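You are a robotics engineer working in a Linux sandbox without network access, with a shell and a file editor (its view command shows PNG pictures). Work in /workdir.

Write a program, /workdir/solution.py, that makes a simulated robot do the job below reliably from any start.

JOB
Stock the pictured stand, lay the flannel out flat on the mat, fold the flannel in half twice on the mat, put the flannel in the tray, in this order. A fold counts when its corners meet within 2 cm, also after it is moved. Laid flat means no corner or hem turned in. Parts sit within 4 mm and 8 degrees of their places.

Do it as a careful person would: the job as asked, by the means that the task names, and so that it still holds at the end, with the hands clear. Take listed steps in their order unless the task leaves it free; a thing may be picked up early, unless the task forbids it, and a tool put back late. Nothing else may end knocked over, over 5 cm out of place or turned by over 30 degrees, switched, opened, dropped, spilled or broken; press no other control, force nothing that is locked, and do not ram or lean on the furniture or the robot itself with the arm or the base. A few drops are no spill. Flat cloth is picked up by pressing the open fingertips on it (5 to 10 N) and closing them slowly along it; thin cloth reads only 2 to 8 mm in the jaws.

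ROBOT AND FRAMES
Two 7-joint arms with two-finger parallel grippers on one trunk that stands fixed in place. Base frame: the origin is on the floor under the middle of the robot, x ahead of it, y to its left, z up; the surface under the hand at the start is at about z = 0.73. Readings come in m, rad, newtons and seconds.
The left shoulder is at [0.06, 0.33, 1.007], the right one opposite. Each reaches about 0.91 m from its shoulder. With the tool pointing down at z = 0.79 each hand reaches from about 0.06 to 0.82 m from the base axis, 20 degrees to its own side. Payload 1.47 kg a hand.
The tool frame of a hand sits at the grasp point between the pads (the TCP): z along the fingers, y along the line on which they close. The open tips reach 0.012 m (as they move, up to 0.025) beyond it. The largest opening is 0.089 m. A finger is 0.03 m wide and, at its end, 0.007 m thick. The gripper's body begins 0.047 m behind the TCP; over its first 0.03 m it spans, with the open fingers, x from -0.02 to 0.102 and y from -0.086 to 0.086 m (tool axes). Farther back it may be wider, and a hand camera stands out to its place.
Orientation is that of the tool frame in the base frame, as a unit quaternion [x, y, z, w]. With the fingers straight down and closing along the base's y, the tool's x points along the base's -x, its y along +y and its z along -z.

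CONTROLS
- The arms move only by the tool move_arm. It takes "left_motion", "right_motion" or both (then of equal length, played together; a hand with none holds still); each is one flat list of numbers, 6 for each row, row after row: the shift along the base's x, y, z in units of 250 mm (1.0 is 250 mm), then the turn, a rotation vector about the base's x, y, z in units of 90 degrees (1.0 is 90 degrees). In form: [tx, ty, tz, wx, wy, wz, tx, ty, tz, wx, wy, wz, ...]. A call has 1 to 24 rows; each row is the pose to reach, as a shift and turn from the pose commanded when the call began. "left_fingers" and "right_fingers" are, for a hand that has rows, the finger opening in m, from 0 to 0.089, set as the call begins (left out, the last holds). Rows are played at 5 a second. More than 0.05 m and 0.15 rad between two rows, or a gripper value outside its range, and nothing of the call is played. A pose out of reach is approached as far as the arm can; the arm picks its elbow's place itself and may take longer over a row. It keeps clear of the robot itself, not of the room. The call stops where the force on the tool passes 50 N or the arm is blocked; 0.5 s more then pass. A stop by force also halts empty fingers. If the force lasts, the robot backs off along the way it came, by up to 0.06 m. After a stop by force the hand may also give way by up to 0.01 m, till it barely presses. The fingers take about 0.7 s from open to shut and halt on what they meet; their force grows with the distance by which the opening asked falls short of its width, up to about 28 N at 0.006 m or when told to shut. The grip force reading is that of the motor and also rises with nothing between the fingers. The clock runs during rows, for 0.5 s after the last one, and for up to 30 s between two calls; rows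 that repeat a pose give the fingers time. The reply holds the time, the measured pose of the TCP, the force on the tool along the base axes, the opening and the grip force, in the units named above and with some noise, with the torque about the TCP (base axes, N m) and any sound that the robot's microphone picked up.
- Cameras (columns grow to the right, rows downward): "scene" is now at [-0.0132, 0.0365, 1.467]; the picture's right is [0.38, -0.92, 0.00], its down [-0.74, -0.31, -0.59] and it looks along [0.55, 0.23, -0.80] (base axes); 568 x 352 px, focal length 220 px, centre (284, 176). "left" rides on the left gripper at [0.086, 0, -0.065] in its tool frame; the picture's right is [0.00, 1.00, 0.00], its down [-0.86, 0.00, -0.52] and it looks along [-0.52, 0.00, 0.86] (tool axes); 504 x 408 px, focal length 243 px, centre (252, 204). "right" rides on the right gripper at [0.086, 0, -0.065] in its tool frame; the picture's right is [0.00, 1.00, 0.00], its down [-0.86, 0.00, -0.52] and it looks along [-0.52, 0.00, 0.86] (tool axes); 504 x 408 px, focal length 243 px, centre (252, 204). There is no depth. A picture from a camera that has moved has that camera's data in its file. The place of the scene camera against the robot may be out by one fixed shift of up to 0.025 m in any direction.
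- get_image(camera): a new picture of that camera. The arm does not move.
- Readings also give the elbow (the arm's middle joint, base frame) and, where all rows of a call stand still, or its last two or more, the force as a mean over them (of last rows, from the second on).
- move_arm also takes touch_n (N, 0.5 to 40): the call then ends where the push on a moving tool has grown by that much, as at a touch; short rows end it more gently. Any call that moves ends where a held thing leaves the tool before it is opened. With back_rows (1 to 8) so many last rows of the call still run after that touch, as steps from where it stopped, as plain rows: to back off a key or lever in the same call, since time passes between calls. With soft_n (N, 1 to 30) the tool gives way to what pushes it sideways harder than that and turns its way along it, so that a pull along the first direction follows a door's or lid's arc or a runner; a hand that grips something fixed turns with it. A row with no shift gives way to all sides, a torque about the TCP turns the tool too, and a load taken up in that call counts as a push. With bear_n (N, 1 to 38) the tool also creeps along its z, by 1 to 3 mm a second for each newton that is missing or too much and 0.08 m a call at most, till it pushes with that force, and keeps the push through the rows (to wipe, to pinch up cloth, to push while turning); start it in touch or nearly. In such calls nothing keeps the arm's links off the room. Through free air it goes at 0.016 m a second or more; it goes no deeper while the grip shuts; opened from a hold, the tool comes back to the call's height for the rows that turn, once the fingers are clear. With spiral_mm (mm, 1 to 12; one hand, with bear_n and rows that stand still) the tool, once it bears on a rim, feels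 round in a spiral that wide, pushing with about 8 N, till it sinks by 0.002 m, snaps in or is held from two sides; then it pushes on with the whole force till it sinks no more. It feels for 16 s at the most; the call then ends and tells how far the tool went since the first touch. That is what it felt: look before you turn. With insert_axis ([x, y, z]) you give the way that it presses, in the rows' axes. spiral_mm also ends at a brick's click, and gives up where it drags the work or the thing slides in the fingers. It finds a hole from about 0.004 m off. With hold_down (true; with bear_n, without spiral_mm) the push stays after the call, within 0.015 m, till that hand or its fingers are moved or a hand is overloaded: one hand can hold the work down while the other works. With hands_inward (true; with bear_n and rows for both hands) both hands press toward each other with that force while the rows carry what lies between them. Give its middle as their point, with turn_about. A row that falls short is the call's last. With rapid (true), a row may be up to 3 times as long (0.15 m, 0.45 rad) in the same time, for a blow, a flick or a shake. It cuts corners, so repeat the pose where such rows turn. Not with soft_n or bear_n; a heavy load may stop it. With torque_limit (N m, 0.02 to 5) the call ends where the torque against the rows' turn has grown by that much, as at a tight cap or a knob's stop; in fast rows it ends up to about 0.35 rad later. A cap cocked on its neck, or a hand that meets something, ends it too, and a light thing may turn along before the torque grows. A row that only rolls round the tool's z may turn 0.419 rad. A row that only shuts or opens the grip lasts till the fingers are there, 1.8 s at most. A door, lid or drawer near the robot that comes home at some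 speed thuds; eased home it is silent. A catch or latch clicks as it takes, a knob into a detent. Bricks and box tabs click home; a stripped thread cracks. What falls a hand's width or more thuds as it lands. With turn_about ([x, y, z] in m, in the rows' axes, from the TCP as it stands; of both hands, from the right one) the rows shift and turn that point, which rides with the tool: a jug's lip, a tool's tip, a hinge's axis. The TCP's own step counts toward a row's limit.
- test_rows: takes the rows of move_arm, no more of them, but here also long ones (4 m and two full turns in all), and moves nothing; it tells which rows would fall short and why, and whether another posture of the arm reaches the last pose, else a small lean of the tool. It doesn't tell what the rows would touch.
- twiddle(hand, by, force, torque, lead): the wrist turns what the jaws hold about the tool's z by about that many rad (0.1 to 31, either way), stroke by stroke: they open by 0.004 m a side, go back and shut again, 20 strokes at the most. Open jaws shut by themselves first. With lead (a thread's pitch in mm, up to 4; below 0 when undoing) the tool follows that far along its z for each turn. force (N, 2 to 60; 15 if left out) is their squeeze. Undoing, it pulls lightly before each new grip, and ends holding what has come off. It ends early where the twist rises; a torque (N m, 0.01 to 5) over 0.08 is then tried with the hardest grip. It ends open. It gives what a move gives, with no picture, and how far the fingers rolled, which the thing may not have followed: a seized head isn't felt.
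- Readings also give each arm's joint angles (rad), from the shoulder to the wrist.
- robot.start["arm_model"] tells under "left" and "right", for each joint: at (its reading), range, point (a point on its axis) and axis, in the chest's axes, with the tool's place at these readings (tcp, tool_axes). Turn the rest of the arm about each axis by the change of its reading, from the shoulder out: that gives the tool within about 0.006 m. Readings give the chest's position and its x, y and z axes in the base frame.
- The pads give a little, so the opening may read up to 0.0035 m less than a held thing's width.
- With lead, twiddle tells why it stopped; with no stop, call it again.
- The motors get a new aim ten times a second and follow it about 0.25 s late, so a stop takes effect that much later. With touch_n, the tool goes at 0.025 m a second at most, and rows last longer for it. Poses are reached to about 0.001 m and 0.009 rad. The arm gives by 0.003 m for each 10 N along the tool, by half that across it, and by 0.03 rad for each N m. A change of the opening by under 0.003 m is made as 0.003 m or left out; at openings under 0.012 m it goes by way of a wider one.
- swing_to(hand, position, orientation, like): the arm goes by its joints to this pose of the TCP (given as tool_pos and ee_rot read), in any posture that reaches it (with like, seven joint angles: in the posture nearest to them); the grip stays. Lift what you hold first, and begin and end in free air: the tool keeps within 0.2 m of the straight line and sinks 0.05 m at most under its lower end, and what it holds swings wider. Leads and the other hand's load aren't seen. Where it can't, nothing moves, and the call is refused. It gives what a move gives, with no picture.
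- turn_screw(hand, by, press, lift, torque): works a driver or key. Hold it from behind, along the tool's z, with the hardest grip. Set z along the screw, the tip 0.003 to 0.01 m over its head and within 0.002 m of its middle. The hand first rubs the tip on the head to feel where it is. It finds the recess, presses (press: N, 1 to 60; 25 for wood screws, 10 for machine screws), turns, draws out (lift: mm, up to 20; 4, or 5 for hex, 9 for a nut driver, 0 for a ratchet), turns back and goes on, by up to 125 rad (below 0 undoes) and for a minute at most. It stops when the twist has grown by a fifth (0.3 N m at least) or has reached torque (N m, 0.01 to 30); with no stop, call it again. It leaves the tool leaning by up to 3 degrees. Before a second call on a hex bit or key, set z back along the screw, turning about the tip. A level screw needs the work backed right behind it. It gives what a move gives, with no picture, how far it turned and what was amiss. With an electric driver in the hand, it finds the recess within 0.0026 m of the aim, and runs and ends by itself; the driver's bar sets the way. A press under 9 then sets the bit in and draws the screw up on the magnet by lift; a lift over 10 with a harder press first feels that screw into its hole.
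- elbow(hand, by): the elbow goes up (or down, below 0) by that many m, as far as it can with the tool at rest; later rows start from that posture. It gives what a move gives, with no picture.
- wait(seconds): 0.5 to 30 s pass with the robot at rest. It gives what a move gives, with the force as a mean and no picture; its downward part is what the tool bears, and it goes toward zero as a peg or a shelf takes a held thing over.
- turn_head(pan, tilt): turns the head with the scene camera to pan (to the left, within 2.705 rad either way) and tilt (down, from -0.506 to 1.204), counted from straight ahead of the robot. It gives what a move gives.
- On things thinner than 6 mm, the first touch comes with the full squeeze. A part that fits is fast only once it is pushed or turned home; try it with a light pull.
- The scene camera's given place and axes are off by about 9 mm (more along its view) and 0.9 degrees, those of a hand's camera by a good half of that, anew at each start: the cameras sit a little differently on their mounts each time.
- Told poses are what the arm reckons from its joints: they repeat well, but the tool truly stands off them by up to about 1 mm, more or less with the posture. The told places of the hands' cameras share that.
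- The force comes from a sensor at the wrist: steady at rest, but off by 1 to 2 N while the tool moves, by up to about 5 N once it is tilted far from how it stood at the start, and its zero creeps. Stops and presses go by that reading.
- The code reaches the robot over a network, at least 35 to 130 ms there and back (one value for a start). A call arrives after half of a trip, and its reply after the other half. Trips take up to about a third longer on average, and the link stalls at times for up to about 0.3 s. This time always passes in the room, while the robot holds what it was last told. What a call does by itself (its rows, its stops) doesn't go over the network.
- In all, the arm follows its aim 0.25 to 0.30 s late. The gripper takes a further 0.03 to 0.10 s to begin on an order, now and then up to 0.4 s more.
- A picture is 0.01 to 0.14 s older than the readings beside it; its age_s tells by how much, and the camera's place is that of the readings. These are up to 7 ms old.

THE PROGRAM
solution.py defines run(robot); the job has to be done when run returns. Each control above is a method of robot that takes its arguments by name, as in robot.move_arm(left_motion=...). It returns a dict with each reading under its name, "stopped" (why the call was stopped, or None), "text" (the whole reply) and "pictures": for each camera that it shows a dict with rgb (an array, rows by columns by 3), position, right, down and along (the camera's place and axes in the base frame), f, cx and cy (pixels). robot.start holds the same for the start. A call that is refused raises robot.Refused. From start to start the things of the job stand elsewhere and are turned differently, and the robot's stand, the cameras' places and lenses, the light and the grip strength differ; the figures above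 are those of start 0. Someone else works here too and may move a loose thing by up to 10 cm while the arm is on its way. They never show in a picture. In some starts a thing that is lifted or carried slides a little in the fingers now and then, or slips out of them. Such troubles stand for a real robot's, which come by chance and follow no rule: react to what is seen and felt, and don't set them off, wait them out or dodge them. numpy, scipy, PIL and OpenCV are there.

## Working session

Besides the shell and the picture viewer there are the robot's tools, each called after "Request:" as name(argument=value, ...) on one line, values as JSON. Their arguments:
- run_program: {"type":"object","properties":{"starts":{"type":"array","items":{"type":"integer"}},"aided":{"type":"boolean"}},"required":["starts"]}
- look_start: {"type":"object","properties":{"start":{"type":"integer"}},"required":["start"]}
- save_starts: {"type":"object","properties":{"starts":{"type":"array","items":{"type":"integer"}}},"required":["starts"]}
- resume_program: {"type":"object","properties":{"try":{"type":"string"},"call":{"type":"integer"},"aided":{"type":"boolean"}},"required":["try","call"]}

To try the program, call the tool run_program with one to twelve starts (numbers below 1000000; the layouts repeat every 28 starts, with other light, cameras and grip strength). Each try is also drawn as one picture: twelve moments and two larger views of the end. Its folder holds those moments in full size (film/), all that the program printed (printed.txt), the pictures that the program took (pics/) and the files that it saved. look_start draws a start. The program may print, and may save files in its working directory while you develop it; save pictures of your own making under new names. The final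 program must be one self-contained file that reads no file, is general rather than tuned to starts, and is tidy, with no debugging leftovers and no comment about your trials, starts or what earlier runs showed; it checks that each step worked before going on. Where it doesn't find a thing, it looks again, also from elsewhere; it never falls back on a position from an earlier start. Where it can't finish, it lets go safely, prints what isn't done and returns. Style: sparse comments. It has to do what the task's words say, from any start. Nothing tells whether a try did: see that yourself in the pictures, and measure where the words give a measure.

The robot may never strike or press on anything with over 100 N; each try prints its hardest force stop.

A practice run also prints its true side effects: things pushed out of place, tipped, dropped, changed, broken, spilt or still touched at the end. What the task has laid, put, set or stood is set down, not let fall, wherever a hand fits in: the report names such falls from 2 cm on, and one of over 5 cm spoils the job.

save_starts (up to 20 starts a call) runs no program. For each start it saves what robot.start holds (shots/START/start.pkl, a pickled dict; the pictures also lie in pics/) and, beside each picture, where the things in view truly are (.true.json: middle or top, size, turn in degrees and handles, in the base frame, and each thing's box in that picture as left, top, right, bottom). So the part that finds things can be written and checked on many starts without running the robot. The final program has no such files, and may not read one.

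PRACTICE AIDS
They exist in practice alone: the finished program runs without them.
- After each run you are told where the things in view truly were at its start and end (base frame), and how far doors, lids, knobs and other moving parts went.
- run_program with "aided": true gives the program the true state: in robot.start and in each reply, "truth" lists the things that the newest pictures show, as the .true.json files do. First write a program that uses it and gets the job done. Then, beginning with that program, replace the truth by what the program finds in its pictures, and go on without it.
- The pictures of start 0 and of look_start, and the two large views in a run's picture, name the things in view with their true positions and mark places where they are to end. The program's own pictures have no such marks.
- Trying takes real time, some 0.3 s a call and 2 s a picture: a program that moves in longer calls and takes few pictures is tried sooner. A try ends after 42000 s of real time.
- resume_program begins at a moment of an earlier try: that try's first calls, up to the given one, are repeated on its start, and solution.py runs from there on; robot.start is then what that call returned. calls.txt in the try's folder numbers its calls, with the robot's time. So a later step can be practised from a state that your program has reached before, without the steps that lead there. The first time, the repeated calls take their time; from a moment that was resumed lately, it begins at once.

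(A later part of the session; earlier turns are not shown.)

```bash
cd /workdir; sed -n 262,420p src/50_cloth.py
```

```text
            return self.take_packet(list(pair.values()))
        self.touched = self.take_together([pair["left"]])
        return self.touched and self.take_layers(pair["left"], pair["right"])

    def carry(self, stops, way, step, rest=0, **options):
        """Takes the held cloth through stops. Returns whether all went well."""
        done = self.rig.move(self.routes(stops, way)[0], step=step, rest=rest, **options)
        if not done and self.rig.bumped():
            self.bench.bumps += 1
        return self.holds() and (done or "touch_n" in options)

    def near_tray(self, places):
        return self.bench[TRAY].inset(np.array(places)).max() > -0.07

    def drag(self, hand, stop, way):
        """Draws held cloth along the table, or well above the tray's rim where that is near."""
        start = stop._replace(place=self.tips(hand)[:2], yaw=self.rig.aim[hand].yaw)
        stops = [end._replace(height=0.06) for end in (start, stop)] if self.near_tray([start.place, stop.place]) else [stop]
        return self.carry({hand: stops}, way, 0.018, rest=1)

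    def release(self, way, sweep=0.0):
        """Opens the hands and lifts them; with a sweep, the rear fingers first stroke the pinched hem flat."""
        rig, hands = self.rig, sorted(self.holding)
        ends = {hand: Stop(self.tips(hand)[:2], self.tips(hand)[2] - TABLE, rig.aim[hand].yaw) for hand in hands}
        middle = np.mean([end.place for end in ends.values()], 0)
        rig.stay(hands, 2, fingers=0.028)
        self.holding = {}
        strokes = [([(0.005, 0), (0.5 * sweep, -0.004), (sweep, -0.004)], 0.006)] if sweep else []
        for path, step in strokes + [([(sweep + 0.004, 0.012), (sweep + 0.012, 0.05)], 0.014)]:
            self.carry({hand: [Stop(end.place + way * ahead + 0.16 * min(ahead, sweep) * unit(end.place - middle), end.height + up, end.yaw)
                               for ahead, up in path] for hand, end in ends.items()}, way, step, rest=1)

    def let_go(self):
        """Sets down whatever cloth the hands still hold; what hangs from them is trailed over the mat toward the robot."""
        self.holds()
        for hand in set(HANDS) - set(self.holding):
            if self.holding:
                self.rig.go(hand, self.rig.aim[hand].moved(0.03 * UP), fingers=0.03)
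                self.bench.park(hand)
        if self.holding:
            pinches, mat, tips = dict(self.holding), self.bench[MAT].p, {hand: self.tips(hand) for hand in self.holding}
            middle = np.mean(list(tips.values()), 0)
            way, up = -unit(sum(pinch.inward for pinch in pinches.values())), middle[2] - TABLE
            end, path = vec(max(middle[0], mat[0] - 0.2), middle[1]), []
            if up > 0.08:
                way, end = vec(-1, 0), vec(mat[0] - 0.13, np.clip(middle[1], mat[1] - 0.05, mat[1] + 0.03))
                path.append((min(up, 0.3) - 0.02, up))
            places = {hand: tip[:2] + end - middle[:2] for hand, tip in tips.items()}
            cramped = self.near_tray(list(places.values()))
            path.append((0, 0.028 if cramped else self.bench.support(end) - TABLE + 0.012))
            self.carry({hand: [Stop(place - short * way, height, self.rig.aim[hand].yaw) for short, height in path]
                        for hand, place in places.items()}, way, 0.025, rest=1)
            self.holding = pinches
            self.release(way, 0 if cramped else min(pinch.bite.sweep for pinch in pinches.values()) / 2)


class Folder(Hands):
    """Spreads the flannel, folds it twice and lays it in the tray."""
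    HANDY = vec(0.38, 0.16)
    MOST_STEPS = 40

    def __init__(self, bench):
        super().__init__(bench)
        self.place, self.laid_edge = bench[MAT].p[:2], []
        self.passes, self.repeats, self.stalls, self.leeway = 0, 0, 0, 0.0
        self.doubled, self.snagged, self.curled = False, False, []

    def look(self, height=0.42, top=HEM.top):
        """The outline from above; where it is cut off or missing, the hand looks again from elsewhere."""
        bench, place, found = self.bench, self.place, []
        hand = "left" if place[1] > 0.03 else "right"
        bench.park(other_hand(hand))
        bench.unwind(hand)
        for attempt, shift in enumerate([(0, 0), (0, 0), (0.05, -0.15), (-0.1, 0.15), (0.1, 0.1), (-0.1, -0.1)]):
            view = bench.view_of(hand, place, height + 0.02 * min(attempt, 3), -PI / 2, 0.12)
            outline = Outline(view, place, 0.9, bench.support(place) - TABLE + top)
            found += [outline] * bool(outline.found)
            if outline.whole and (norm(outline.middle - place) < 0.07 or attempt > 0):
                break
            place, height = outline.middle if outline.found else bench[MAT].p[:2] + shift, 0.42
            if outline.found and not outline.whole:
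                place = place + 0.025 * (attempt + 1) * unit(outline.points[~outline.seen].mean(0) - place)
        if not found:
            raise Trouble("the flannel was not found")
        outline = found[-1] if found[-1].whole else max(found, key=lambda outline: outline.area)
        self.place = outline.middle
        dbg("outline %.3f uneven %.1f" % (outline.area / SIDE ** 2, 1000 * outline.unevenness()), outline.size, cloth_truth(), "fill %.3f" % (outline.area / outline.size.prod()), outline.whole)
        return outline

    def spot(self, toward, length, width, run_up):
        """A handy place on the mat for a rectangle that is laid along a heading, clear of other things and with room for the run-up."""
        bench, options = self.bench, []
        rim = np.array([vec(place * [length, width] / 2, 0.008) for place in grid(*[np.linspace(-1, 1, 11)] * 2) if np.abs(place).max() > 0.99])
        touchdown = grid([-length / 2 - run_up], np.linspace(-width, width, 11) / 2, [0])
        leeway = MAT.size[:2] / 2 - turned(toward).apply(rim).max(0)[:2]
        for x, y, turn in grid(np.linspace(-leeway[0], leeway[0], 17), np.linspace(-leeway[1], leeway[1], 23), (-0.1, -0.05, 0, 0.05, 0.1)):
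            middle = bench[MAT].p + [x, y, 0]
            points, line = (turned(toward + turn).apply(part) + middle for part in (rim, touchdown))
            rooms = vec(bench[MAT].inset(points).min() + 0.006, -bench[TRAY].inset(points).max() - 0.02, 0.003 - bench[BOARD].inset(points).max(),
                        bench[STAND].distance(points).min(), bench[LEAFLET].distance(points).min() - 0.04)
            short = max(0, bench[TRAY].inset(line).max() + 0.005, bench[LEAFLET].inset(line).max() + 0.005)
            far_right = points[np.argmax(points @ [1, -1, 0])]
            stretch = rises(norm((far_right - SHOULDER["right"])[:2]), 0.685, 0.703) * (length == SIDE)
            handiness = 2 * np.abs(middle[:2] - self.HANDY).sum() + 0.5 * (abs(turn) + stretch) + 10 * max(0, middle[1] - 0.3)
            options.append((np.exp(-rooms / 0.012).sum() + handiness + 6 * short, Spot(middle[:2], heading(toward + turn), max(0.03, run_up - short))))
        return min(options, key=lambda option: option[0])[1]

    # ---- laying it out flat

    def pinches(self, hand, tip, side):
        """Ways of pinching a tip: a flat one across the hem that leaves it on that side, a rolled one across its point.
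        Of doubled cloth only the top layer is taken, so that it falls open."""
        rolled = 1 - rises(tip.angle, 0.9, 1.3)
        for (twist, inset), flip in itertools.product(((0, 0), (0.4, 0), (-0.4, 0), (0.8, 0), (1.2, 0), (0, 0.009), (0, 0.022)), (0, PI)):
            along = heading(angle_of(tip.ways[side]) + side * (rolled * tip.angle / 2 + twist))
            flat = Pinch.across(hand, tip.p, along, side * left_of(along), HEM, flip, inset)
            share = max(rolled, rises(twist, 0.2, 0.8))
            offset = (1 - share) * flat.offset + share * 0.022 * unit(tip.ways[1] + tip.ways[-1])
            cost = 0.1 * (flip != 0) + 1.2 * abs(twist) + 45 * inset
            pinch = flat._replace(offset=offset, cost=cost).with_bite(drift=HEM.drift * (share < 0.5))
            yield pinch._replace(offset=pinch.held - tip.p, bite=TOP_LAYER) if self.doubled and rolled < 0.25 else pinch

    @staticmethod
    def laying(pair, spot, span):
        """The stops that trail the hanging flannel onto the mat, from its far side toward the robot."""
        facing, length = angle_of(-spot.way), HEM.hang
        turn = wrap(facing + PI / 2 - angle_of(pair["left"].mark - pair["right"].mark))
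        path = [(length - 0.07, length + 0.04)] + trailing(length, spot.run_up)
        middle = spot.middle + left_of(spot.way) * (pair["left"].inset - pair["right"].inset) / 2
        return {hand: [Stop(abreast(middle - (short + SIDE / 2 - length) * spot.way, facing, span)[hand], up,
                            wrap(facing + PI / 2, pinch.yaw + turn, PI)) for short, up in path] for hand, pinch in pair.items()}

    def lifting(self, pair, spot, span):
        """The stops that lift the held hem from where the hands are and turn it across the spot."""
        tips, stops = {hand: self.tips(hand)[:2] for hand in HANDS}, {hand: [] for hand in HANDS}
        across, middle = tips["left"] - tips["right"], (tips["left"] + tips["right"]) / 2
        top = {hand: laying[0] for hand, laying in self.laying(pair, spot, span).items()}
        goal, turn = (top["left"].place + top["right"].place) / 2, wrap(angle_of(spot.way) - PI / 2 - angle_of(across))
        for share, rise in ((0, 0.2), (0.15, 0.45), (0.4, 0.7), (0.7, 0.9), (1, 1)):
            places = abreast(middle + share * (goal - middle), angle_of(-spot.way) - (1 - share) * turn, span + (1 - rise) * (norm(across) - span))
            for hand in HANDS:
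                stops[hand].append(Stop(places[hand], top[hand].height * rise, pair[hand].yaw + share * (top[hand].yaw - pair[hand].yaw)))
        return stops

    def choose(self, outline, spot):
        """The best pinches at the two ends of a hem, in the order in which to make them; None if no hem can be taken."""
        def stops_of(pair):
            return {hand: stops[2::4] for hand, stops in self.laying(pair, spot, SIDE - 2 * HEM.overlap).items()}

        def joins(ends, *tips):
            return all(any(norm(tip.p - end) < (0.07 if outline.area > 0.8 * SIDE ** 2 else 0.045) for end in ends) for tip in tips)

        # Taking the edge just laid again only helps a flannel that is nearly open and was held cleanly. An open one gains by
        # being turned over, as it is when the right hand comes first; a curled corner that is left alone then faces the mat.
        again = 3 + self.repeats if self.snagged or self.repeats else np.interp(outline.area / SIDE ** 2, (0.84, 0.88, 0.94, 0.97), (3, -1, -1, 2.5))
        loose = outline.open_side()
        hems = sorted(((cost + again * joins(self.laid_edge, a, b) - 3 * joins(loose, a, b), a, b) for cost, a, b in outline.hems()),
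                      key=lambda hem: hem[0])
        best = (hems[0][0] + 4 if hems else 0, None, False)
```

```bash
cd /workdir; cat src/40_outline.py; cat dev/devtools.py
```

```text
# ---------------------------------------------------------------- seeing the flannel

Tip = namedtuple("Tip", "p index angle ways")


def purple(view):
    """Above 0 where a pixel has the flannel's colour, or the pinkish white to which glare bleaches it."""
    _, red, green = view.tones.transpose(2, 0, 1)
    glare = view.smooth[..., ::2].min(2)
    pale = (glare > 245) & (glare > view.smooth[..., 1] + 4)
    bleached = pale | ndimage.binary_dilation(ndimage.binary_opening(pale, iterations=2), iterations=12, mask=glare > 245)
    return np.where(bleached, 0.2, np.minimum(red - green - 0.4, 3 * np.minimum(-green - 0.1, red + 0.03)))


def crossing(first, second):
    """Where the lines through two runs of points cross."""
    normals = [np.linalg.svd(points - points.mean(0))[2][1] for points in (first, second)]
    return np.linalg.lstsq(normals, [normal @ points.mean(0) for normal, points in zip(normals, (first, second))], rcond=None)[0]


class Outline:
    """The flannel's outline on the table as one picture shows it, counter-clockwise."""
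    STEP = 0.002

    def __init__(self, view, middle, size, height):
        self.view, self.plan = view, Plan(middle, size, 0.0012, TABLE + height)
        image, seen = self.plan.draw(view, purple(view))
        labels, count = ndimage.label(ndimage.binary_opening((image > 0) & seen, iterations=1))
        sizes = np.bincount(labels.ravel(), minlength=2)[1:]
        self.mask = ndimage.binary_fill_holes(labels == np.argmax(sizes) + 1)
        self.area, self.tips = self.mask.sum() * self.plan.cell ** 2, []
        self.found = self.whole = self.area > 0.0008
        if self.found:
            self.trace(cv2.distanceTransform(np.pad(seen[1:-1, 1:-1], 1).astype(np.uint8), cv2.DIST_L2, 3) * self.plan.cell)

    def trace(self, margin):
        pixels = max(cv2.findContours(self.mask.astype(np.uint8), cv2.RETR_EXTERNAL, cv2.CHAIN_APPROX_NONE)[0], key=len)[:, 0]
        points = ndimage.gaussian_filter1d(self.plan.place(pixels), 1.0, axis=0, mode="wrap")
        points = points if cv2.contourArea(points.astype(np.float32), True) > 0 else points[::-1]
        run = vec(0, np.cumsum(norm(np.roll(points, -1, 0) - points)))
        self.points = np.column_stack([np.interp(np.arange(0, run[-1], self.STEP), run, vec(column, column[0])) for column in points.T])
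        self.inside = self.plan.places[self.mask][::7]
        self.middle = self.inside.mean(0)
        open_view = sample(margin, self.plan.pixel(self.points)[None])[0] > 0.005
        self.whole, self.seen = open_view.all(), open_view
        ahead, behind = (np.roll(self.points, -k, 0) - self.points for k in (14, -14))
        angles = (angle_of(behind.T) - angle_of(ahead.T)) % (2 * PI)
        sharpest = (angles == ndimage.minimum_filter1d(angles, 15, mode="wrap")) & ndimage.minimum_filter1d(open_view, 15, mode="wrap")
        self.tips = [self.tip_at(index, angles[index]) for index in np.flatnonzero(sharpest & (angles < 2.5))]

    def tip_at(self, index, angle):
        legs = {side: self.points[(index + side * np.arange(3, 18)) % len(self.points)] for side in (1, -1)}
        p, sharp = self.points[index], crossing(*legs.values())
        p = sharp if norm(sharp - p) < 0.005 else p
        return Tip(p, index, angle, {side: unit(leg[6:].mean(0) - p) for side, leg in legs.items()})

    def covers(self, place):
        return sample(self.mask.astype(np.uint8), self.plan.pixel(place)[None, None])[0, 0] > 0

    @cached_property
    def box(self):
        """The corners of the smallest rectangle round the outline: near left, near right, far right, far left."""
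        corners = cv2.boxPoints(cv2.minAreaRect(self.points.astype(np.float32))).astype(float)
        corners = corners[np.argsort(angle_of((corners - self.middle).T))]
        return np.roll(corners, -np.argmax([unit(corners[k] - corners[(k + 1) % 4]) @ heading(1.4) for k in range(4)]), 0)

    @cached_property
    def corners(self):
        return np.array([self.tip_at(np.argmin(norm(self.points - corner)), PI / 2).p for corner in self.box])

    @property
    def size(self):
        """The width and the length of that rectangle, as the robot faces it."""
        return norm(self.box[1:3] - self.box[:2])

    def unevenness(self):
        """By how much the outline falls short of the flat flannel's, in m."""
        sides, diagonals = norm(np.roll(self.corners, -1, 0) - self.corners), norm(self.corners[:2] - self.corners[2:])
        return max(SIDE - sides.min(), 1.414 * SIDE - diagonals.mean(), SIDE - self.area / SIDE)

    def beside(self, side, shares):
        """The points of the outline at these shares of the way along a side: 0 near, 1 right, 2 far, 3 left."""
        start, end = self.box[side % 4], self.box[(side + 1) % 4]
        return self.points[[np.argmin(norm(self.points - start - share * (end - start))) for share in shares]]

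    @cached_property
    def frame(self):
        """Where the lines of the four sides cross."""
        sides = [self.beside(side, np.linspace(0.1, 0.9, 25)) for side in range(4)]
        return np.array([crossing(sides[k - 1], sides[k]) for k in range(4)])

    def shear(self):
        """By how much the right side is ahead of the left one, either way."""
        return np.ptp(norm(self.frame[:2] - self.frame[2:])) / 1.414

    def bluntness(self):
        """How much is missing of each corner."""
        return np.array([((corner - self.points) @ unit(corner - self.middle)).min() for corner in self.frame])

    def midline(self, side):
        """The points of a side and of the opposite one that lie halfway between the other two."""
        shares = np.linspace(0.08, 0.24, 9)
        inner = np.array([(self.beside(side + 1, run) + self.beside(side + 3, 1 - run)).mean(0) / 2 for run in (shares, 1 - shares)])
        way = unit(inner[1] - inner[0])
        return np.array([inner[0] + way * ((self.beside(side + k, (0.45, 0.5, 0.55)).mean(0) - inner[0]) @ way) for k in (0, 2)])

    def crease_ends(self):
        """The ends of the near side, left and right; stray corners further back do not shift them."""
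        near, shares = self.beside(0, np.linspace(0.1, 0.9, 25)), np.linspace(0.1, 0.35, 12)
        along = np.linalg.svd(near - near.mean(0))[2][0]
        return np.array([near.mean(0) + along * ((side.mean(0) - near.mean(0)) @ along) for side in (self.beside(3, 1 - shares), self.beside(1, shares))])

    def curl(self, corner, view):
        """About how high a corner stands: by that much it seems to stick out in a low view from over the cloth."""
        low = Outline(view, corner, 0.34, self.plan.z - TABLE)
        points = low.points[low.seen] if low.found else np.zeros((0, 2))
        beyond = np.array([-cv2.pointPolygonTest(self.points.astype(np.float32), tuple(point), True) for point in points])
        tip, hems = beyond[norm(points - corner) < 0.035], beyond[np.abs(norm(points - corner) - 0.09) < 0.03]
        return tip.max() - np.median(hems) if len(tip) and len(hems) else 0.0

    def is_folded(self, width, length, leeway):
        """Whether it is a rectangle of this size; layers that do not meet make it larger and leave its corners empty."""
        excess = self.size - [width, length] - 0.002
        return bool((np.abs(excess) < 0.0095 + leeway).all() and self.area > (0.962 - 4 * leeway) * self.size.prod())

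    def open_side(self):
        """The ends of the side at which a strip or a packet unfolds; none if it is neither."""
        return self.box[1:3] if self.is_folded(SIDE / 2, SIDE, 0.035) else self.box[2:] if self.is_folded(SIDE / 2, SIDE / 2, 0.025) else []

    def outermost(self, place, way):
        """The point of the outline near a place that sticks out most along a way."""
        offsets = self.points - place
        return self.points[np.argmax(offsets @ way - 8 * norm(offsets) ** 2)]

    def unmoved(self, views):
        """Whether new pictures show each side of the outline where it was."""
        ahead = np.roll(self.points, -4, 0) - np.roll(self.points, 4, 0)
        inward = 0.008 * left_of(ahead.T).T / norm(ahead)[:, None]
        seen, agrees = np.zeros((2, len(ahead)), bool)
        for view in views:
            inner, outer = (view.project(np.insert(self.points + side * inward, 2, self.plan.z, 1)) for side in (1, -1))
            shown = view.shows(inner) & view.shows(outer)
            seen |= shown
            agrees |= shown & (sample(purple(view), inner[None])[0] > 0) & (sample(purple(view), outer[None])[0] < 0)
        sides = [seen & (inward @ unit(a - b) > 0.006) for a, b in zip(self.box, np.roll(self.box, 1, 0))]
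        dbg("unmoved", [(side.sum(), agrees[side].sum()) for side in sides])
        return all(agrees[side].mean() > 0.4 for side in sides if side.sum() > 20)

    def tip_near(self, place, into):
        """The nearest tip from which the cloth lies the way into; None if there is none."""
        tips = [tip for tip in self.tips if norm(tip.p - place) < 0.03 and tip.angle < 2.2 and unit(tip.ways[1] + tip.ways[-1]) @ unit(into) > 0.6]
        return min(tips, key=lambda tip: norm(tip.p - place)).p if tips else None

    def hems(self):
        """Pairs of tips that may be the two ends of a hem, the likeliest first, each with a cost."""
        found, count, spread = [], len(self.points), rises(self.area / SIDE ** 2, 0.35, 0.7)
        for a, b in itertools.permutations(self.tips, 2):
            length = norm(b.p - a.p)
            if (b.index - a.index) % count < 0.55 * count and 0.1 < length < SIDE + 0.02:
                outside = np.mean((self.inside - a.p) @ left_of(unit(b.p - a.p)) < -0.004)
                blunt = sum(2 * rises(tip.angle, 1.7, 2.5) + 0.8 * abs(tip.angle - 0.6 - spread) for tip in (a, b))
                found.append((blunt + 14 * outside + abs(SIDE - length) * (4 + 14 * spread) + 25 * max(0, 0.16 - length), a, b))
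        return sorted(found, key=lambda hem: hem[0])

# ---- development only
import builtins, os, pickle, time
np.set_printoptions(precision=4, suppress=True, linewidth=200)
START = int(os.getcwd().split('start')[-1].split('_')[0]) if 'start' in os.getcwd() else 0
_log = open('log.txt', 'w') if 'runs' in os.getcwd() else None
def print(*a):
    builtins.print(*a, file=_log, flush=True)
TRUTH = {}
class Spy:
    """Logs calls and saves pictures."""
    STD = ('tool_pos', 'ee_rot', 'wrist_force', 'moment', 'finger_gap', 'finger_force', 'joint angles', 'elbow:', 'mean force', 'joints allow', 'chest', 'head pan', 'stops so far')
    def __init__(s, robot):
        s.r = robot; s.start = robot.start; s.Refused = robot.Refused; s.n = 0; s.last = robot.start; s.calls = open('trace.txt', 'w')
        TRUTH.update({t['name']: t for t in robot.start.get('truth', [])})
    def __getattr__(s, name):
        def call(**k):
            import sys
            f = sys._getframe(1); chain = []
            while f and len(chain) < 6:
                if f.f_code.co_name not in ('play', 'move', 'go', 'stay', 'look', '<module>', '<dictcomp>', '<listcomp>'): chain.append(f.f_code.co_name)
                if f.f_code.co_name == 'run': break
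                f = f.f_back
            r = getattr(s.r, name)(**k); s.n += 1
            TRUTH.update({t['name']: t for t in r.get('truth', [])})
            extra = [l for l in r['text'].split('\n') if not l.startswith('t:') and not any(x in l[:32] for x in s.STD) and l != 'taken']
            if name == 'get_image':
                p = r['pictures'][k['camera']]
                pickle.dump({**p, 'truth': {t['name']: t for t in r.get('truth', [])}, 'state': {a: b for a, b in s.last.items() if a not in ('pictures', 'truth', 'text')}, 'by': chain}, open('p%03d_%s_%s.pkl' % (s.n, k['camera'], chain[0]), 'wb'))
                line = k['camera']
            elif 't' in r:
                s.last = r
                line = 't=%.1f ' % r['t'] + str({a: b for a, b in k.items() if 'motion' not in a})
                for h in HANDS:
                    if h + '_motion' in k or k.get('hand') == h:
                        line += ' | %s %s F%s g%s/%s J%s' % (h[0], r[h + '_tool_pos'], r.get(h + '_mean force', r[h + '_wrist_force']), r[h + '_finger_gap'], r[h + '_finger_force'], np.round(r[h + '_joint angles'], 1).tolist())
            else: line = ''
            s.calls.write('%d %s %s %s %s\n' % (s.n, '<'.join(chain[:3]), name, line, extra or '')); s.calls.flush()
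            if name != 'test_rows' and any(('out of reach' in l or 'passed its limit' in l or 'blocked' in l) for l in extra): print('!!', s.n, chain[:2], str(extra)[:200])
            return r
        return call

NAMES = {'stand': 'polishing stand', 'tin': 'wax tin', 'lid': 'wax tin lid', 'block': 'buffing block', 'rouge': 'rouge bar', 'board': 'polishing board'}
def against_truth(t):
    T = TRUTH.get(NAMES.get(t.shape.name, t.shape.name))
    if not T: return ''
    return '[%s t%.1f/%d%s]' % (((t.p - T.get('centre', T.get('top'))) * 1000).round(1), np.degrees(t.tilt), T.get('tilt', 0),
                                '' if t.shape.form == 'disc' else ' y%.1f' % wrap(np.degrees(t.yaw) - T['yaw'], 0, 90))
def errors(bench):
    return '\n'.join('%s %.2f %s' % (s.name, t.score, against_truth(t)) for s, t in bench.things.items())
def cloth_truth():
    t = TRUTH.get('flannel')
    if not t: return ''
    c = np.array(t['own_corners']); worst = 1000 * max(norm(a - b) for a in c for b in c)
    pairs = sorted(1000 * norm(c[i] - c[j]) for i in range(4) for j in range(i))[:2]
    return 'open %s top %s %s own %s' % (t['lies_open'], t['top_z'], 'ALL %.0f' % worst if worst < 90 else 'PAIRS %.0f %.0f' % tuple(pairs) if pairs[1] < 60 else '', ' '.join('%d,%d,%d' % tuple(np.round((np.array(c) - [0, 0, .73]) * 1000)) for c in t['own_corners']))
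dbg = print
def dbg_look(folder, tag, hands=None):
    if not TRUTH: return
    def call():
        for h in (hands or sorted(folder.holding) or HANDS): folder.rig.look(h)
    call.__code__ = call.__code__.replace(co_name='dbg' + tag)
    call()
    print(tag, cloth_truth(), [folder.rig.pose(h).point([0, 0, .0255]) for h in sorted(folder.holding)], [folder.rig.gap(h) for h in sorted(folder.holding)])
def corner_truth(p):
    t = TRUTH.get('flannel')
    if not t: return ''
    c = np.array(t['own_corners']); k = np.argmin(norm(c[:, :2] - p))
    return 'c%d%s' % (k, np.round((c[k] - vec(p, TABLE)) * 1000).astype(int).tolist())
```

```bash
cd /workdir; cat src/10_core.py
```

```text
"""Stocks the polishing stand, then spreads the flannel, folds it twice and lays it in the tray."""
import contextlib
import copy
import itertools
from collections import namedtuple
from functools import cached_property, lru_cache

import cv2
import numpy as np
from scipy import ndimage
from scipy.optimize import least_squares
from scipy.spatial import cKDTree
from scipy.spatial.transform import Rotation as Rot

PI = np.pi
UP = np.array([0.0, 0.0, 1.0])
TABLE = 0.73
BOARD_TOP = TABLE + 0.01
TRAY_FLOOR = TABLE + 0.004
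SIDE = 0.335
OPEN = 0.089
HANDS = ("left", "right")
SHOULDER = {"left": np.array([0.06, 0.33, 1.007]), "right": np.array([0.06, -0.33, 1.007])}
CAMERA_MOUNT = np.array([0.086, 0.0, -0.065])
CAMERA_AXES = np.array([[0, 1, 0], [-0.855, 0, -0.519], [-0.519, 0, 0.855]]).T
POINTING_DOWN = Rot.from_quat([0, 1, 0, 0])


class Trouble(Exception):
    """A step could not be done."""


def vec(*parts):
    return np.hstack(parts).astype(float)


def norm(v):
    return np.linalg.norm(v, axis=-1)


def unit(v):
    return np.asarray(v, float) / max(np.linalg.norm(v), 1e-9)


def heading(angle):
    return np.array([np.cos(angle), np.sin(angle)])


def angle_of(v):
    return np.arctan2(v[1], v[0])


def left_of(v):
    return np.array([-v[1], v[0]])


def wrap(angle, about=0.0, period=2 * PI):
    return (angle - about + period / 2) % period - period / 2 + about


def turned(yaw):
    return Rot.from_rotvec(yaw * UP)


def rises(values, low, high):
    return np.clip((values - low) / (high - low), 0, 1)


def grid(*axes):
    return np.array(list(itertools.product(*axes)), float)


# ---------------------------------------------------------------- the hands

def tip_reach(gap):
    """How far the fingertips stand beyond the TCP; they swing on an arc."""
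    return float(np.interp(gap, [0, 0.02, 0.035, 0.05, 0.07, OPEN], [0.0255, 0.0257, 0.025, 0.0235, 0.019, 0.012]))


def finger_points(gap, side, reach):
    return np.vstack([grid((-0.015, 0, 0.015), side * (gap / 2 + vec(0, 0.007 + 0.45 * back)), [reach - back])
                      for back in np.linspace(0, reach + 0.047, 7)])


@lru_cache(maxsize=None)
def hand_points(gap, shut_to):
    """Points all over a hand whose fingers close from one opening to another."""
    body = grid(np.linspace(-0.02, 0.02, 3), np.linspace(-0.086, 0.086, 9), (-0.047, -0.077))
    camera = grid(np.linspace(0.04, 0.102, 4), np.linspace(-0.03, 0.03, 4), (-0.047, -0.09))
    wrist = np.array([vec((0.052 if z < 0.2 else 0.06) * heading(a), -z) for a in np.arange(12) * PI / 6 for z in np.arange(0.09, 0.42, 0.04)])
    return np.vstack([body, camera, wrist] + [finger_points(gap, side, tip_reach(shut_to)) for side in (-1, 1)])


class Pose:
    """A tool pose: place, yaw (not wrapped) and lean (the level way in which the fingers point, in rad)."""

    def __init__(self, p, yaw, lean=(0.0, 0.0)):
        self.p, self.yaw, self.lean = np.array(p, float), float(yaw), np.array(lean, float)

    @staticmethod
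    def of(p, rot, near_yaw):
        z = rot.apply(UP)
        lean = unit(z[:2]) * np.arctan2(norm(z[:2]), -z[2])
        x = (Pose.tilt(lean).inv() * rot).apply([1, 0, 0])
        return Pose(p, wrap(angle_of(-x), near_yaw), lean)

    @staticmethod
    def tilt(lean):
        return Rot.from_rotvec([lean[1], -lean[0], 0.0])

    @staticmethod
    def by_point(place, yaw, lean=(0.0, 0.0), point=(0.0, 0.0, 0.0255)):
        """The pose that brings a point of the tool (the shut fingertips, if none is named) to a place."""
        pose = Pose(place, yaw, lean)
        return pose.moved(-pose.rot.apply(point))

    @cached_property
    def rot(self):
        return Pose.tilt(self.lean) * turned(self.yaw) * POINTING_DOWN

    def point(self, local):
        return self.p + self.rot.apply(local)

    def moved(self, shift):
        return Pose(self.p + shift, self.yaw, self.lean)

    def at_height(self, z):
        return Pose(vec(self.p[:2], z), self.yaw, self.lean)

    def backed(self, distance):
        return Pose(self.point(-distance * UP), self.yaw, self.lean)

    def toward(self, other, share):
        return Pose(self.p + share * (other.p - self.p), self.yaw + share * (other.yaw - self.yaw),
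                    self.lean + share * (other.lean - self.lean))


def azimuth(hand, p):
    return angle_of(np.asarray(p)[:2] - SHOULDER[hand][:2])


def wrist_slack(hand, pose):
    """How far the last joint is from its end stop, in rad; the stop is where the camera faces the shoulder."""
    turn = pose.yaw - azimuth(hand, pose.point([0, 0, -0.25]))
    return min(-0.09 - turn, turn + 6.19)


def reach_slack(hand, pose):
    """How much farther the arm could stretch, in m."""
    axis = pose.rot.apply(UP)
    flange = pose.p - 0.247 * axis - SHOULDER[hand]
    across = flange - axis * (flange @ axis)
    return 0.64 - norm(flange - 0.076 * unit(across))


def within_reach(hand, pose):
    return wrist_slack(hand, pose) > 0.3 and reach_slack(hand, pose) > 0.005


def other_hand(hand):
    return HANDS[hand == "left"]


def apart(first, second):
    """The room between the two hands at these poses."""
    a, b = (pose.point(hand_points(0.05, 0)) for pose in (first, second))
    return cKDTree(a).query(b)[0].min()


def viewpoint(target, height, yaw, slant=0.0):
    """The pose whose camera is height above the target and sees it clear of the fingers, slant off the plumb line."""
    ahead = heading(yaw)
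    eye = vec(np.asarray(target)[:2] - ahead * height * np.tan(slant), TABLE + height)
    return Pose.by_point(eye, yaw, ahead * (slant - 0.3), CAMERA_MOUNT)


class Rig:
    """The robot, with the poses last commanded and the corrections of the hand cameras' mounts."""

    def __init__(self, robot):
        self.robot, self.now, self.sounds = robot, robot.start, ""
        self.aim = {hand: self.pose(hand) for hand in HANDS}
        self.mount = {hand: np.zeros(6) for hand in HANDS}

    def pose(self, hand):
        p, wrist = np.array(self.now[hand + "_tool_pos"]), self.now[hand + "_joint angles"][6]
        near_yaw = azimuth(hand, p) - PI + (wrist if hand == "left" else -wrist)
        return Pose.of(p, Rot.from_quat(self.now[hand + "_ee_rot"]), near_yaw)

    def force(self, hand):
        return np.array(self.now.get(hand + "_mean force", self.now[hand + "_wrist_force"]))

    def gap(self, hand):
        return self.now[hand + "_finger_gap"]

    def bumped(self):
        return "leant on" in self.now["text"] or "was blocked" in self.now["text"]

    def rows(self, hand, poses):
        start = self.aim[hand]
        back = start.rot.inv()
        return [float(x) for q in poses for x in vec((q.p - start.p) / 0.25, (q.rot * back).as_rotvec() / (PI / 2))]

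    def play(self, tracks, fingers=None, **options):
        """Plays a pose a row for each hand. Returns whether all rows ran to their end."""
        count = len(next(iter(tracks.values())))
        for first in range(0, count, 24):
            part = {hand: track[first:first + 24] for hand, track in tracks.items()}
            call = {hand + "_motion": self.rows(hand, poses) for hand, poses in part.items()}
            if fingers is not None and first == 0:
                call.update({hand + "_fingers": float(np.clip(fingers, 0, OPEN)) for hand in part})
            self.now = self.robot.move_arm(**call, **options)
            self.sounds += "".join(text for text in self.now["text"].splitlines() if text.startswith("heard"))
            whole = not self.now["stopped"] and "out of reach" not in self.now["text"]
            for hand, poses in part.items():
                rested = len(poses) > 1 and poses[-1] is poses[-2] and norm(self.force(hand)) < 2.5
                self.aim[hand] = poses[-1] if whole and not options and not rested else self.pose(hand)
            if not whole:
                return False
        return True

    def tracks(self, routes, step, rest):
        """Cuts routes (waypoints for each hand, None to stay) into rows of at most step metres."""
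        tracks = {hand: [self.aim[hand]] for hand in routes}
        for goals in zip(*routes.values()):
            legs = [(track[-1], goal or track[-1]) for track, goal in zip(tracks.values(), goals)]
            size = max(max(norm(b.p - a.p) / step, np.hypot(b.yaw - a.yaw, norm(b.lean - a.lean)) / 0.13) for a, b in legs)
            count = max(1, int(np.ceil(size)))
            for track, (a, b) in zip(tracks.values(), legs):
                track += [a.toward(b, (k + 1) / count) for k in range(count)]
        return {hand: track[1:] + track[-1:] * rest for hand, track in tracks.items()}

    def move(self, routes, step=0.04, fingers=None, rest=0, **options):
        return self.play(self.tracks(routes, step, rest), fingers, **options)

    def go(self, hand, *route, **options):
        return self.move({hand: route}, **options)

    def stay(self, hands, rows=1, fingers=None, **options):
        hands = [hands] if isinstance(hands, str) else hands
        return self.play({hand: [self.aim[hand]] * rows for hand in hands}, fingers, **options)

    def settle(self, hand, pose, step=0.02):
        """Goes to a pose and works off what the arm misses it by."""
        for _ in range(3):
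            if not self.go(hand, pose, step=step, rest=2):
                return False
            there = self.pose(hand)
            if norm(there.p - pose.p) < 0.0004 and (there.rot * pose.rot.inv()).magnitude() < 0.005:
                break
        return True

    def can_play(self, routes):
        """Asks the robot whether the arms could follow these routes."""
        tracks = self.tracks(routes, 0.2, 0)
        count = len(next(iter(tracks.values())))
        picks = np.unique(np.linspace(0, count - 1, min(count, 24)).round().astype(int))
        reply = self.robot.test_rows(**{hand + "_motion": self.rows(hand, [track[k] for k in picks])
                                        for hand, track in tracks.items()})
        return "every row is in reach" in reply["text"]

    def swing(self, hand, pose):
        """Goes to a pose in free air by the joints, ending with the elbow up."""
        sign, bearing = (-1 if hand == "left" else 1), azimuth(hand, pose.p)
        like = [sign * bearing, 0.0, 0.0, 1.8, 0.0, 1.3, -sign * (pose.yaw - bearing + PI)]
        try:
            self.now = self.robot.swing_to(hand=hand, position=pose.p.tolist(), orientation=pose.rot.as_quat().tolist(),
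                                           like=[float(angle) for angle in like])
        except self.robot.Refused:
            return False
        self.aim[hand] = pose
        return self.stay(hand, 2)

    def move_elbow(self, hand, by):
        with contextlib.suppress(self.robot.Refused):
            self.now = self.robot.elbow(hand=hand, by=by)
        dbg("elbow", hand, self.now[hand + "_elbow"], self.now[hand + "_joint angles"])

    def raise_elbow(self, hand):
        """Gets an elbow that has sunk toward the other arm out of its way."""
        aside = left_of(heading(azimuth(hand, self.aim[hand].p))) @ (self.now[hand + "_elbow"] - SHOULDER[hand])[:2]
        if aside * np.sign(SHOULDER[hand][1]) < -0.05:
            self.move_elbow(hand, 0.1)

    def look(self, hand):
        picture = self.robot.get_image(camera=hand)["pictures"][hand]
        return View(picture, self.mount[hand], self.gap(hand))
```

```bash
cd /workdir; for r in 060 062 072; do for d in runs/${r}_start*; do echo "== $d"; grep -E '^(fold2|stow|tight)' $d/printed.txt | cut -c1-200; done; done 2>/dev/null | head -150
```

```text
== runs/060_start420
fold2 g3.6 Q4 slid in36/30 dy31/30 g9.2 shut in35/30 dy29/28 g4.3 hang[132, 145, 150, 129] dx[127, 137, 136, 113] dy[-28, -17, -21, -30] v01 o0.26 A27 z4,3,1,3 >3 t=619
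stow g4.0,4.0 hang[133, 152, 152, 146] dx[128, 146, 142, 131] dy[-21, -6, -20, -21] v0 o0.27 A23 z10,5,7,9 >4 t=697
== runs/060_start421
fold2 g3.5 Q1 slid in39/33 dy29/26 g9.7 shut in37/34 dy14/11 g4.4 hang[129, 134, 135, 122] dx[130, 132, 129, 110] dy[-29, -27, -32, -35] v11 o0.27 A23 z7,5,4,7 >3 t=452
stow g4.0,6.4 hang[134, 140, 144, 140] dx[128, 134, 133, 127] dy[-7, -2, -20, -17] v0 o0.28 A18 z13,13,14,10 >4 t=523
== runs/060_start422
fold2 g3.7 Q2 slid in44/42 dy32/33 g10.3 shut in44/42 dy31/31 g5.3 hang[128, 132, 138, 121] dx[125, 127, 129, 111] dy[-26, -24, -24, -28] v11 o0.27 A18 z4,1,1,3 >3 t=397
stow g4.4,4.4 hang[134, 143, 146, 144] dx[130, 135, 137, 129] dy[-9, -7, -13, -9] v1 o0.26 A8 z10,5,7,8 >4 t=472
== runs/060_start425
fold2 g3.6 Q1 slid in29/26 dy31/31 g9.2 shut in27/23 dy31/32 g4.0 hang[144, 152, 155, 135] dx[146, 150, 148, 130] dy[-17, -13, -16, -19] v11 o0.26 A21 z4,1,1,2 >3 t=377
stow g4.3,4.9 hang[132, 136, 139, 147] dx[115, 118, 115, 123] dy[-56, -56, -62, -50] v1 o0.27 A15 z10,5,7,8 >4 t=450
== runs/060_start426
fold2 g4.3 Q2 slid in43/38 dy32/28 g9.5 shut in44/37 dy30/28 g4.3 hang[131, 138, 143, 120] dx[126, 132, 130, 109] dy[-28, -21, -24, -29] v01 o0.27 A26 z3,2,1,6 >3 t=442
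stow g4.3,4.0 hang[132, 149, 151, 132] dx[132, 147, 146, 127] dy[-12, 2, -5, -10] v0 o0.28 A23 z10,7,5,9 >4 t=513
== runs/060_start428
fold2 g4.1 Q4 slid in38/34 dy25/24 g9.2 shut in37/34 dy23/22 g4.3 hang[128, 135, 135, 127] dx[122, 126, 123, 116] dy[-24, -27, -26, -30] v11 o0.26 A18 z1,1,2,17 >3 t=513
stow g4.1,5.7 hang[136, 151, 152, 148] dx[130, 141, 142, 135] dy[-20, -21, -23, -25] v1 o0.26 A21 z5,5,7,22 >4 t=584
== runs/060_start429
fold2 g4.1 Q1 slid in32/30 dy29/30 g8.8 shut in35/34 dy24/24 g4.8 hang[134, 139, 139, 137] dx[134, 136, 134, 127] dy[-27, -25, -29, -24] v11 o0.27 A13 z12,1,2,4 >3 t=652
stow g4.1,13.3 o0.25 A11 z11,1,3,4 >3 t=695
stow g3.7,6.8 hang[131, 140, 142, 141] dx[130, 136, 135, 133] dy[-11, -8, -15, -7] v1 o0.26 A10 z14,5,6,9 >4 t=773
== runs/060_start431
fold2 g3.6 Q3 slid in50/51 dy34/34 g9.2 shut in45/48 dy35/34 g4.9 hang[128, 143, 142, 138] dx[133, 138, 136, 128] dy[-22, -23, -19, -25] v11 o0.27 A11 z1,2,6,10 >3 t=451
stow g4.9,5.6 hang[137, 151, 150, 148] dx[138, 146, 144, 138] dy[3, 3, 4, 0] v1 o0.27 A9 z5,6,10,12 >4 t=525
== runs/060_start435
fold2 g3.6 Q3 slid in49/49 dy34/33 g9.2 shut in49/49 dy32/31 g4.0 hang[133, 150, 146, 132] dx[130, 143, 137, 123] dy[-25, -23, -23, -27] v11 o0.27 A21 z1,1,3,6 >3 t=378
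stow g4.3,4.9 hang[139, 152, 151, 146] dx[127, 134, 130, 121] dy[-27, -29, -38, -34] v1 o0.27 A14 z5,7,9,10 >4 t=447
== runs/060_start438
fold2 g3.6 Q2 slid in44/43 dy34/33 g10.4 shut in43/41 dy34/33 g4.7 hang[127, 133, 136, 124] dx[125, 127, 127, 110] dy[-25, -24, -27, -28] v11 o0.26 A20 z12,1,4,6 >3 t=366
stow g3.6,6.1 hang[140, 149, 150, 149] dx[130, 135, 134, 127] dy[-7, -6, -14, -8] v1 o0.26 A10 z16,7,10,12 >4 t=436
== runs/060_start440
fold2 g3.6 Q4 slid in35/27 dy33/33 g8.8 shut in35/27 dy29/31 g3.9 hang[134, 148, 152, 128] dx[130, 143, 143, 113] dy[-26, -15, -17, -18] v01 o0.26 A30 z14,10,14,14 >3 t=684
stow g3.6,3.9 hang[132, 152, 152, 131] dx[132, 149, 147, 123] dy[-1, 16, 5, 4] v0 o0.27 A29 z18,13,19,19 >4 t=756
== runs/060_start443
fold2 g3.6 Q3 slid in53/51 dy36/35 g9.2 shut in48/50 dy37/34 g4.0 hang[137, 144, 147, 125] dx[129, 134, 132, 112] dy[-27, -19, -23, -27] v11 o0.27 A24 z4,1,1,2 >3 t=366
stow g4.0,4.4 hang[134, 152, 152, 146] dx[130, 142, 141, 133] dy[5, 26, 14, 16] v1 o0.27 A23 z8,5,7,8 >4 t=439
== runs/062_start448
fold2 g3.7 g4.4 hang139,145,145,134 v11 A19 x-3,0,-2,-17 y-8,0,-3,-8 z4,4,2,1 >3 t=441
stow g3.1,4.8 hang135,149,151,149 v1 A16 x-11,0,-1,-5 y-11,0,-7,-4 z8,10,9,5 >4 t=510
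== runs/062_start449
fold2 g3.8 g4.6 hang134,143,145,136 v11 A15 x-6,0,-3,-14 y-4,0,-1,-4 z8,4,3,1 >3 t=392
stow g3.5,4.9 hang129,150,151,148 v1 A18 x-16,0,-1,-6 y-6,0,-7,-4 z13,8,8,6 >4 t=464
== runs/062_start450
fold2 g3.6 g4.1 hang130,148,147,136 v01 A21 x-18,0,-4,-20 y-3,0,5,-6 z12,2,1,2 >3 t=643
stow g4.1,4.8 hang131,153,154,145 v1 A23 x-18,0,-1,-14 y-8,0,3,-10 z17,7,6,6 >4 t=716
== runs/062_start451
== runs/062_start452
fold2 g4.0 g4.4 hang131,144,141,136 v11 A18 x-8,0,-6,-18 y-1,0,5,-4 z8,2,2,1 >3 t=784
== runs/062_start453
fold2 g3.6 g4.4 hang121,125,124,119 v11 A14 x3,0,-1,-11 y-4,0,0,-3 z7,6,4,4 >3 t=474
stow g4.0,5.2 hang135,149,149,150 v1 A16 x-14,0,-4,-5 y-7,0,-6,-3 z11,12,11,7 >4 t=546
== runs/062_start455
== runs/062_start460
fold2 g4.0 g4.8 hang138,145,143,140 v11 A11 x-5,0,-4,-11 y0,0,6,-1 z8,3,3,1 >3 t=415
stow g4.4,6.4 hang129,148,146,148 v1 A14 x-13,0,-3,-6 y-4,0,4,2 z10,8,7,5 >4 t=484
== runs/062_start462
fold2 g3.5 g3.5 hang130,156,152,131 v01 A34 x-18,0,-6,-30 y-17,0,2,-16 z9,7,2,2 >3 t=406
stow g4.4,4.0 hang125,151,150,135 v0 A25 x-16,0,-3,-18 y-19,0,1,-12 z13,11,6,5 >4 t=475
== runs/062_start467
== runs/062_start470
== runs/062_start473
fold2 g4.6 g4.9 hang134,134,137,128 v11 A24 x5,0,-3,-17 y-5,0,-5,-11 z12,1,1,5 >3 t=847
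== runs/072_start504
fold2 g3.9 g4.4 hang123,145,145,134 172,181 f.955 A20 x-19,0,-1,-20 y0,0,7,0 z7,4,2,2 >3 t=627
stow d35 g4.4,4.4 hang129,154,153,143 173,179 f.960 A22 x-22,0,-2,-16 y-4,0,2,-5 z11,10,9,6 >5 t=728
== runs/072_start506
fold2 g3.6 g4.7 hang133,145,143,140 173,176 f.979 A11 x-8,0,-3,-10 y1,0,7,-2 z6,1,1,1 >3 t=692
stow d34 g4.4,6.1 hang128,153,152,152 178,174 f.961 A20 x-19,0,-4,-7 y-6,0,4,3 z9,8,7,5 >5 t=754
== runs/072_start507
fold2 g4.5 g4.8 hang132,139,139,132 173,174 f.970 A14 x-1,0,-5,-13 y-2,0,-1,-1 z9,5,2,1 >3 t=572
stow d36 g3.6,4.8 hang131,151,152,150 171,173 f.968 A20 x-15,0,-5,-9 y-12,0,-12,-9 z14,10,8,6 >5 t=672
== runs/072_start511
fold2 g3.2 190,318 f.855 P7,15 far6,-3 near9,-6 z3,1,1,11 >0 t=552
== runs/072_start513
fold2 g3.6 g4.4 hang129,143,141,134 171,177 f.966 A17 x-12,0,-5,-16 y-1,0,5,-6 z8,5,4,4 >3 t=642
stow d31 g4.8,3.6 hang146,162,159,153 171,180 f.974 A17 x-12,0,-3,-14 y-3,0,6,-7 z12,9,8,8 >5 t=708
== runs/072_start515
fold2 g3.9 g4.7 hang124,134,135,125 172,176 f.970 A19 x-4,0,-4,-18 y-5,0,-2,-6 z15,1,1,4 >3 t=1107
stow d37 g2.7,3.9 171,174 f.963 A20 x-16,0,-3,-16 y-8,0,-3,-8 z13,3,2,4 >4 t=1185
stow d32 g3.9,4.3 hang131,149,151,151 174,173 f.977 A25 x-18,0,-3,-5 y-16,0,-19,-17 z18,11,11,8 >5 t=1247
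== runs/072_start518
fold2 g4.1 g4.8 hang121,129,129,111 174,175 f.967 A25 x-1,0,-3,-24 y1,0,5,-5 z8,6,2,5 >3 t=713
stow d35 g0.0,12.0 170,180 f.964 A23 x-13,0,-1,-21 y-5,0,5,-6 z7,7,3,5 >4 t=776
stow d34 g3.6,4.3 hang133,152,152,152 176,172 f.956 A18 x-15,0,-3,-4 y-9,0,2,0 z12,15,12,11 >5 t=835
== runs/072_start519
fold2 g3.6 g4.3 hang119,136,132,128 171,176 f.962 A17 x-12,0,-2,-16 y5,0,7,-2 z5,1,1,1 >3 t=739
stow d32 g4.1,5.3 hang110,158,155,153 172,178 f.964 A47 x-46,0,-3,-8 y11,0,4,-1 z11,8,6,5 >5 t=839
== runs/072_start523
fold2 g3.6 g3.6 hang135,158,157,133 172,186 f.931 A42 x-18,0,-5,-35 y-14,0,-3,-22 z5,6,4,1 >3 t=1170
== runs/072_start526
fold2 g3.6 g3.9 hang131,147,142,139 175,180 f.959 A20 x-13,0,-2,-14 y-8,0,4,-5 z12,2,1,1 >3 t=768
stow d38 g4.5,4.8 hang128,153,151,145 173,179 f.953 A26 x-21,0,-4,-15 y-9,0,-3,-13 z18,6,5,5 >5 t=835
== runs/072_start529
fold2 g3.7 g4.3 hang119,141,140,123 173,184 f.942 A29 x-17,0,1,-22 y-3,0,12,-5 z7,7,4,1 >3 t=630
== runs/072_start531
fold2 g3.6 g4.4 hang136,144,145,137 175,175 f.963 A18 x-4,0,-4,-16 y-4,0,0,-6 z6,5,2,1 >3 t=677
stow d33 g4.0,3.6 hang138,159,160,152 175,182 f.946 A25 x-19,0,-3,-14 y-16,0,-5,-10 z8,11,7,5 >5 t=768
```

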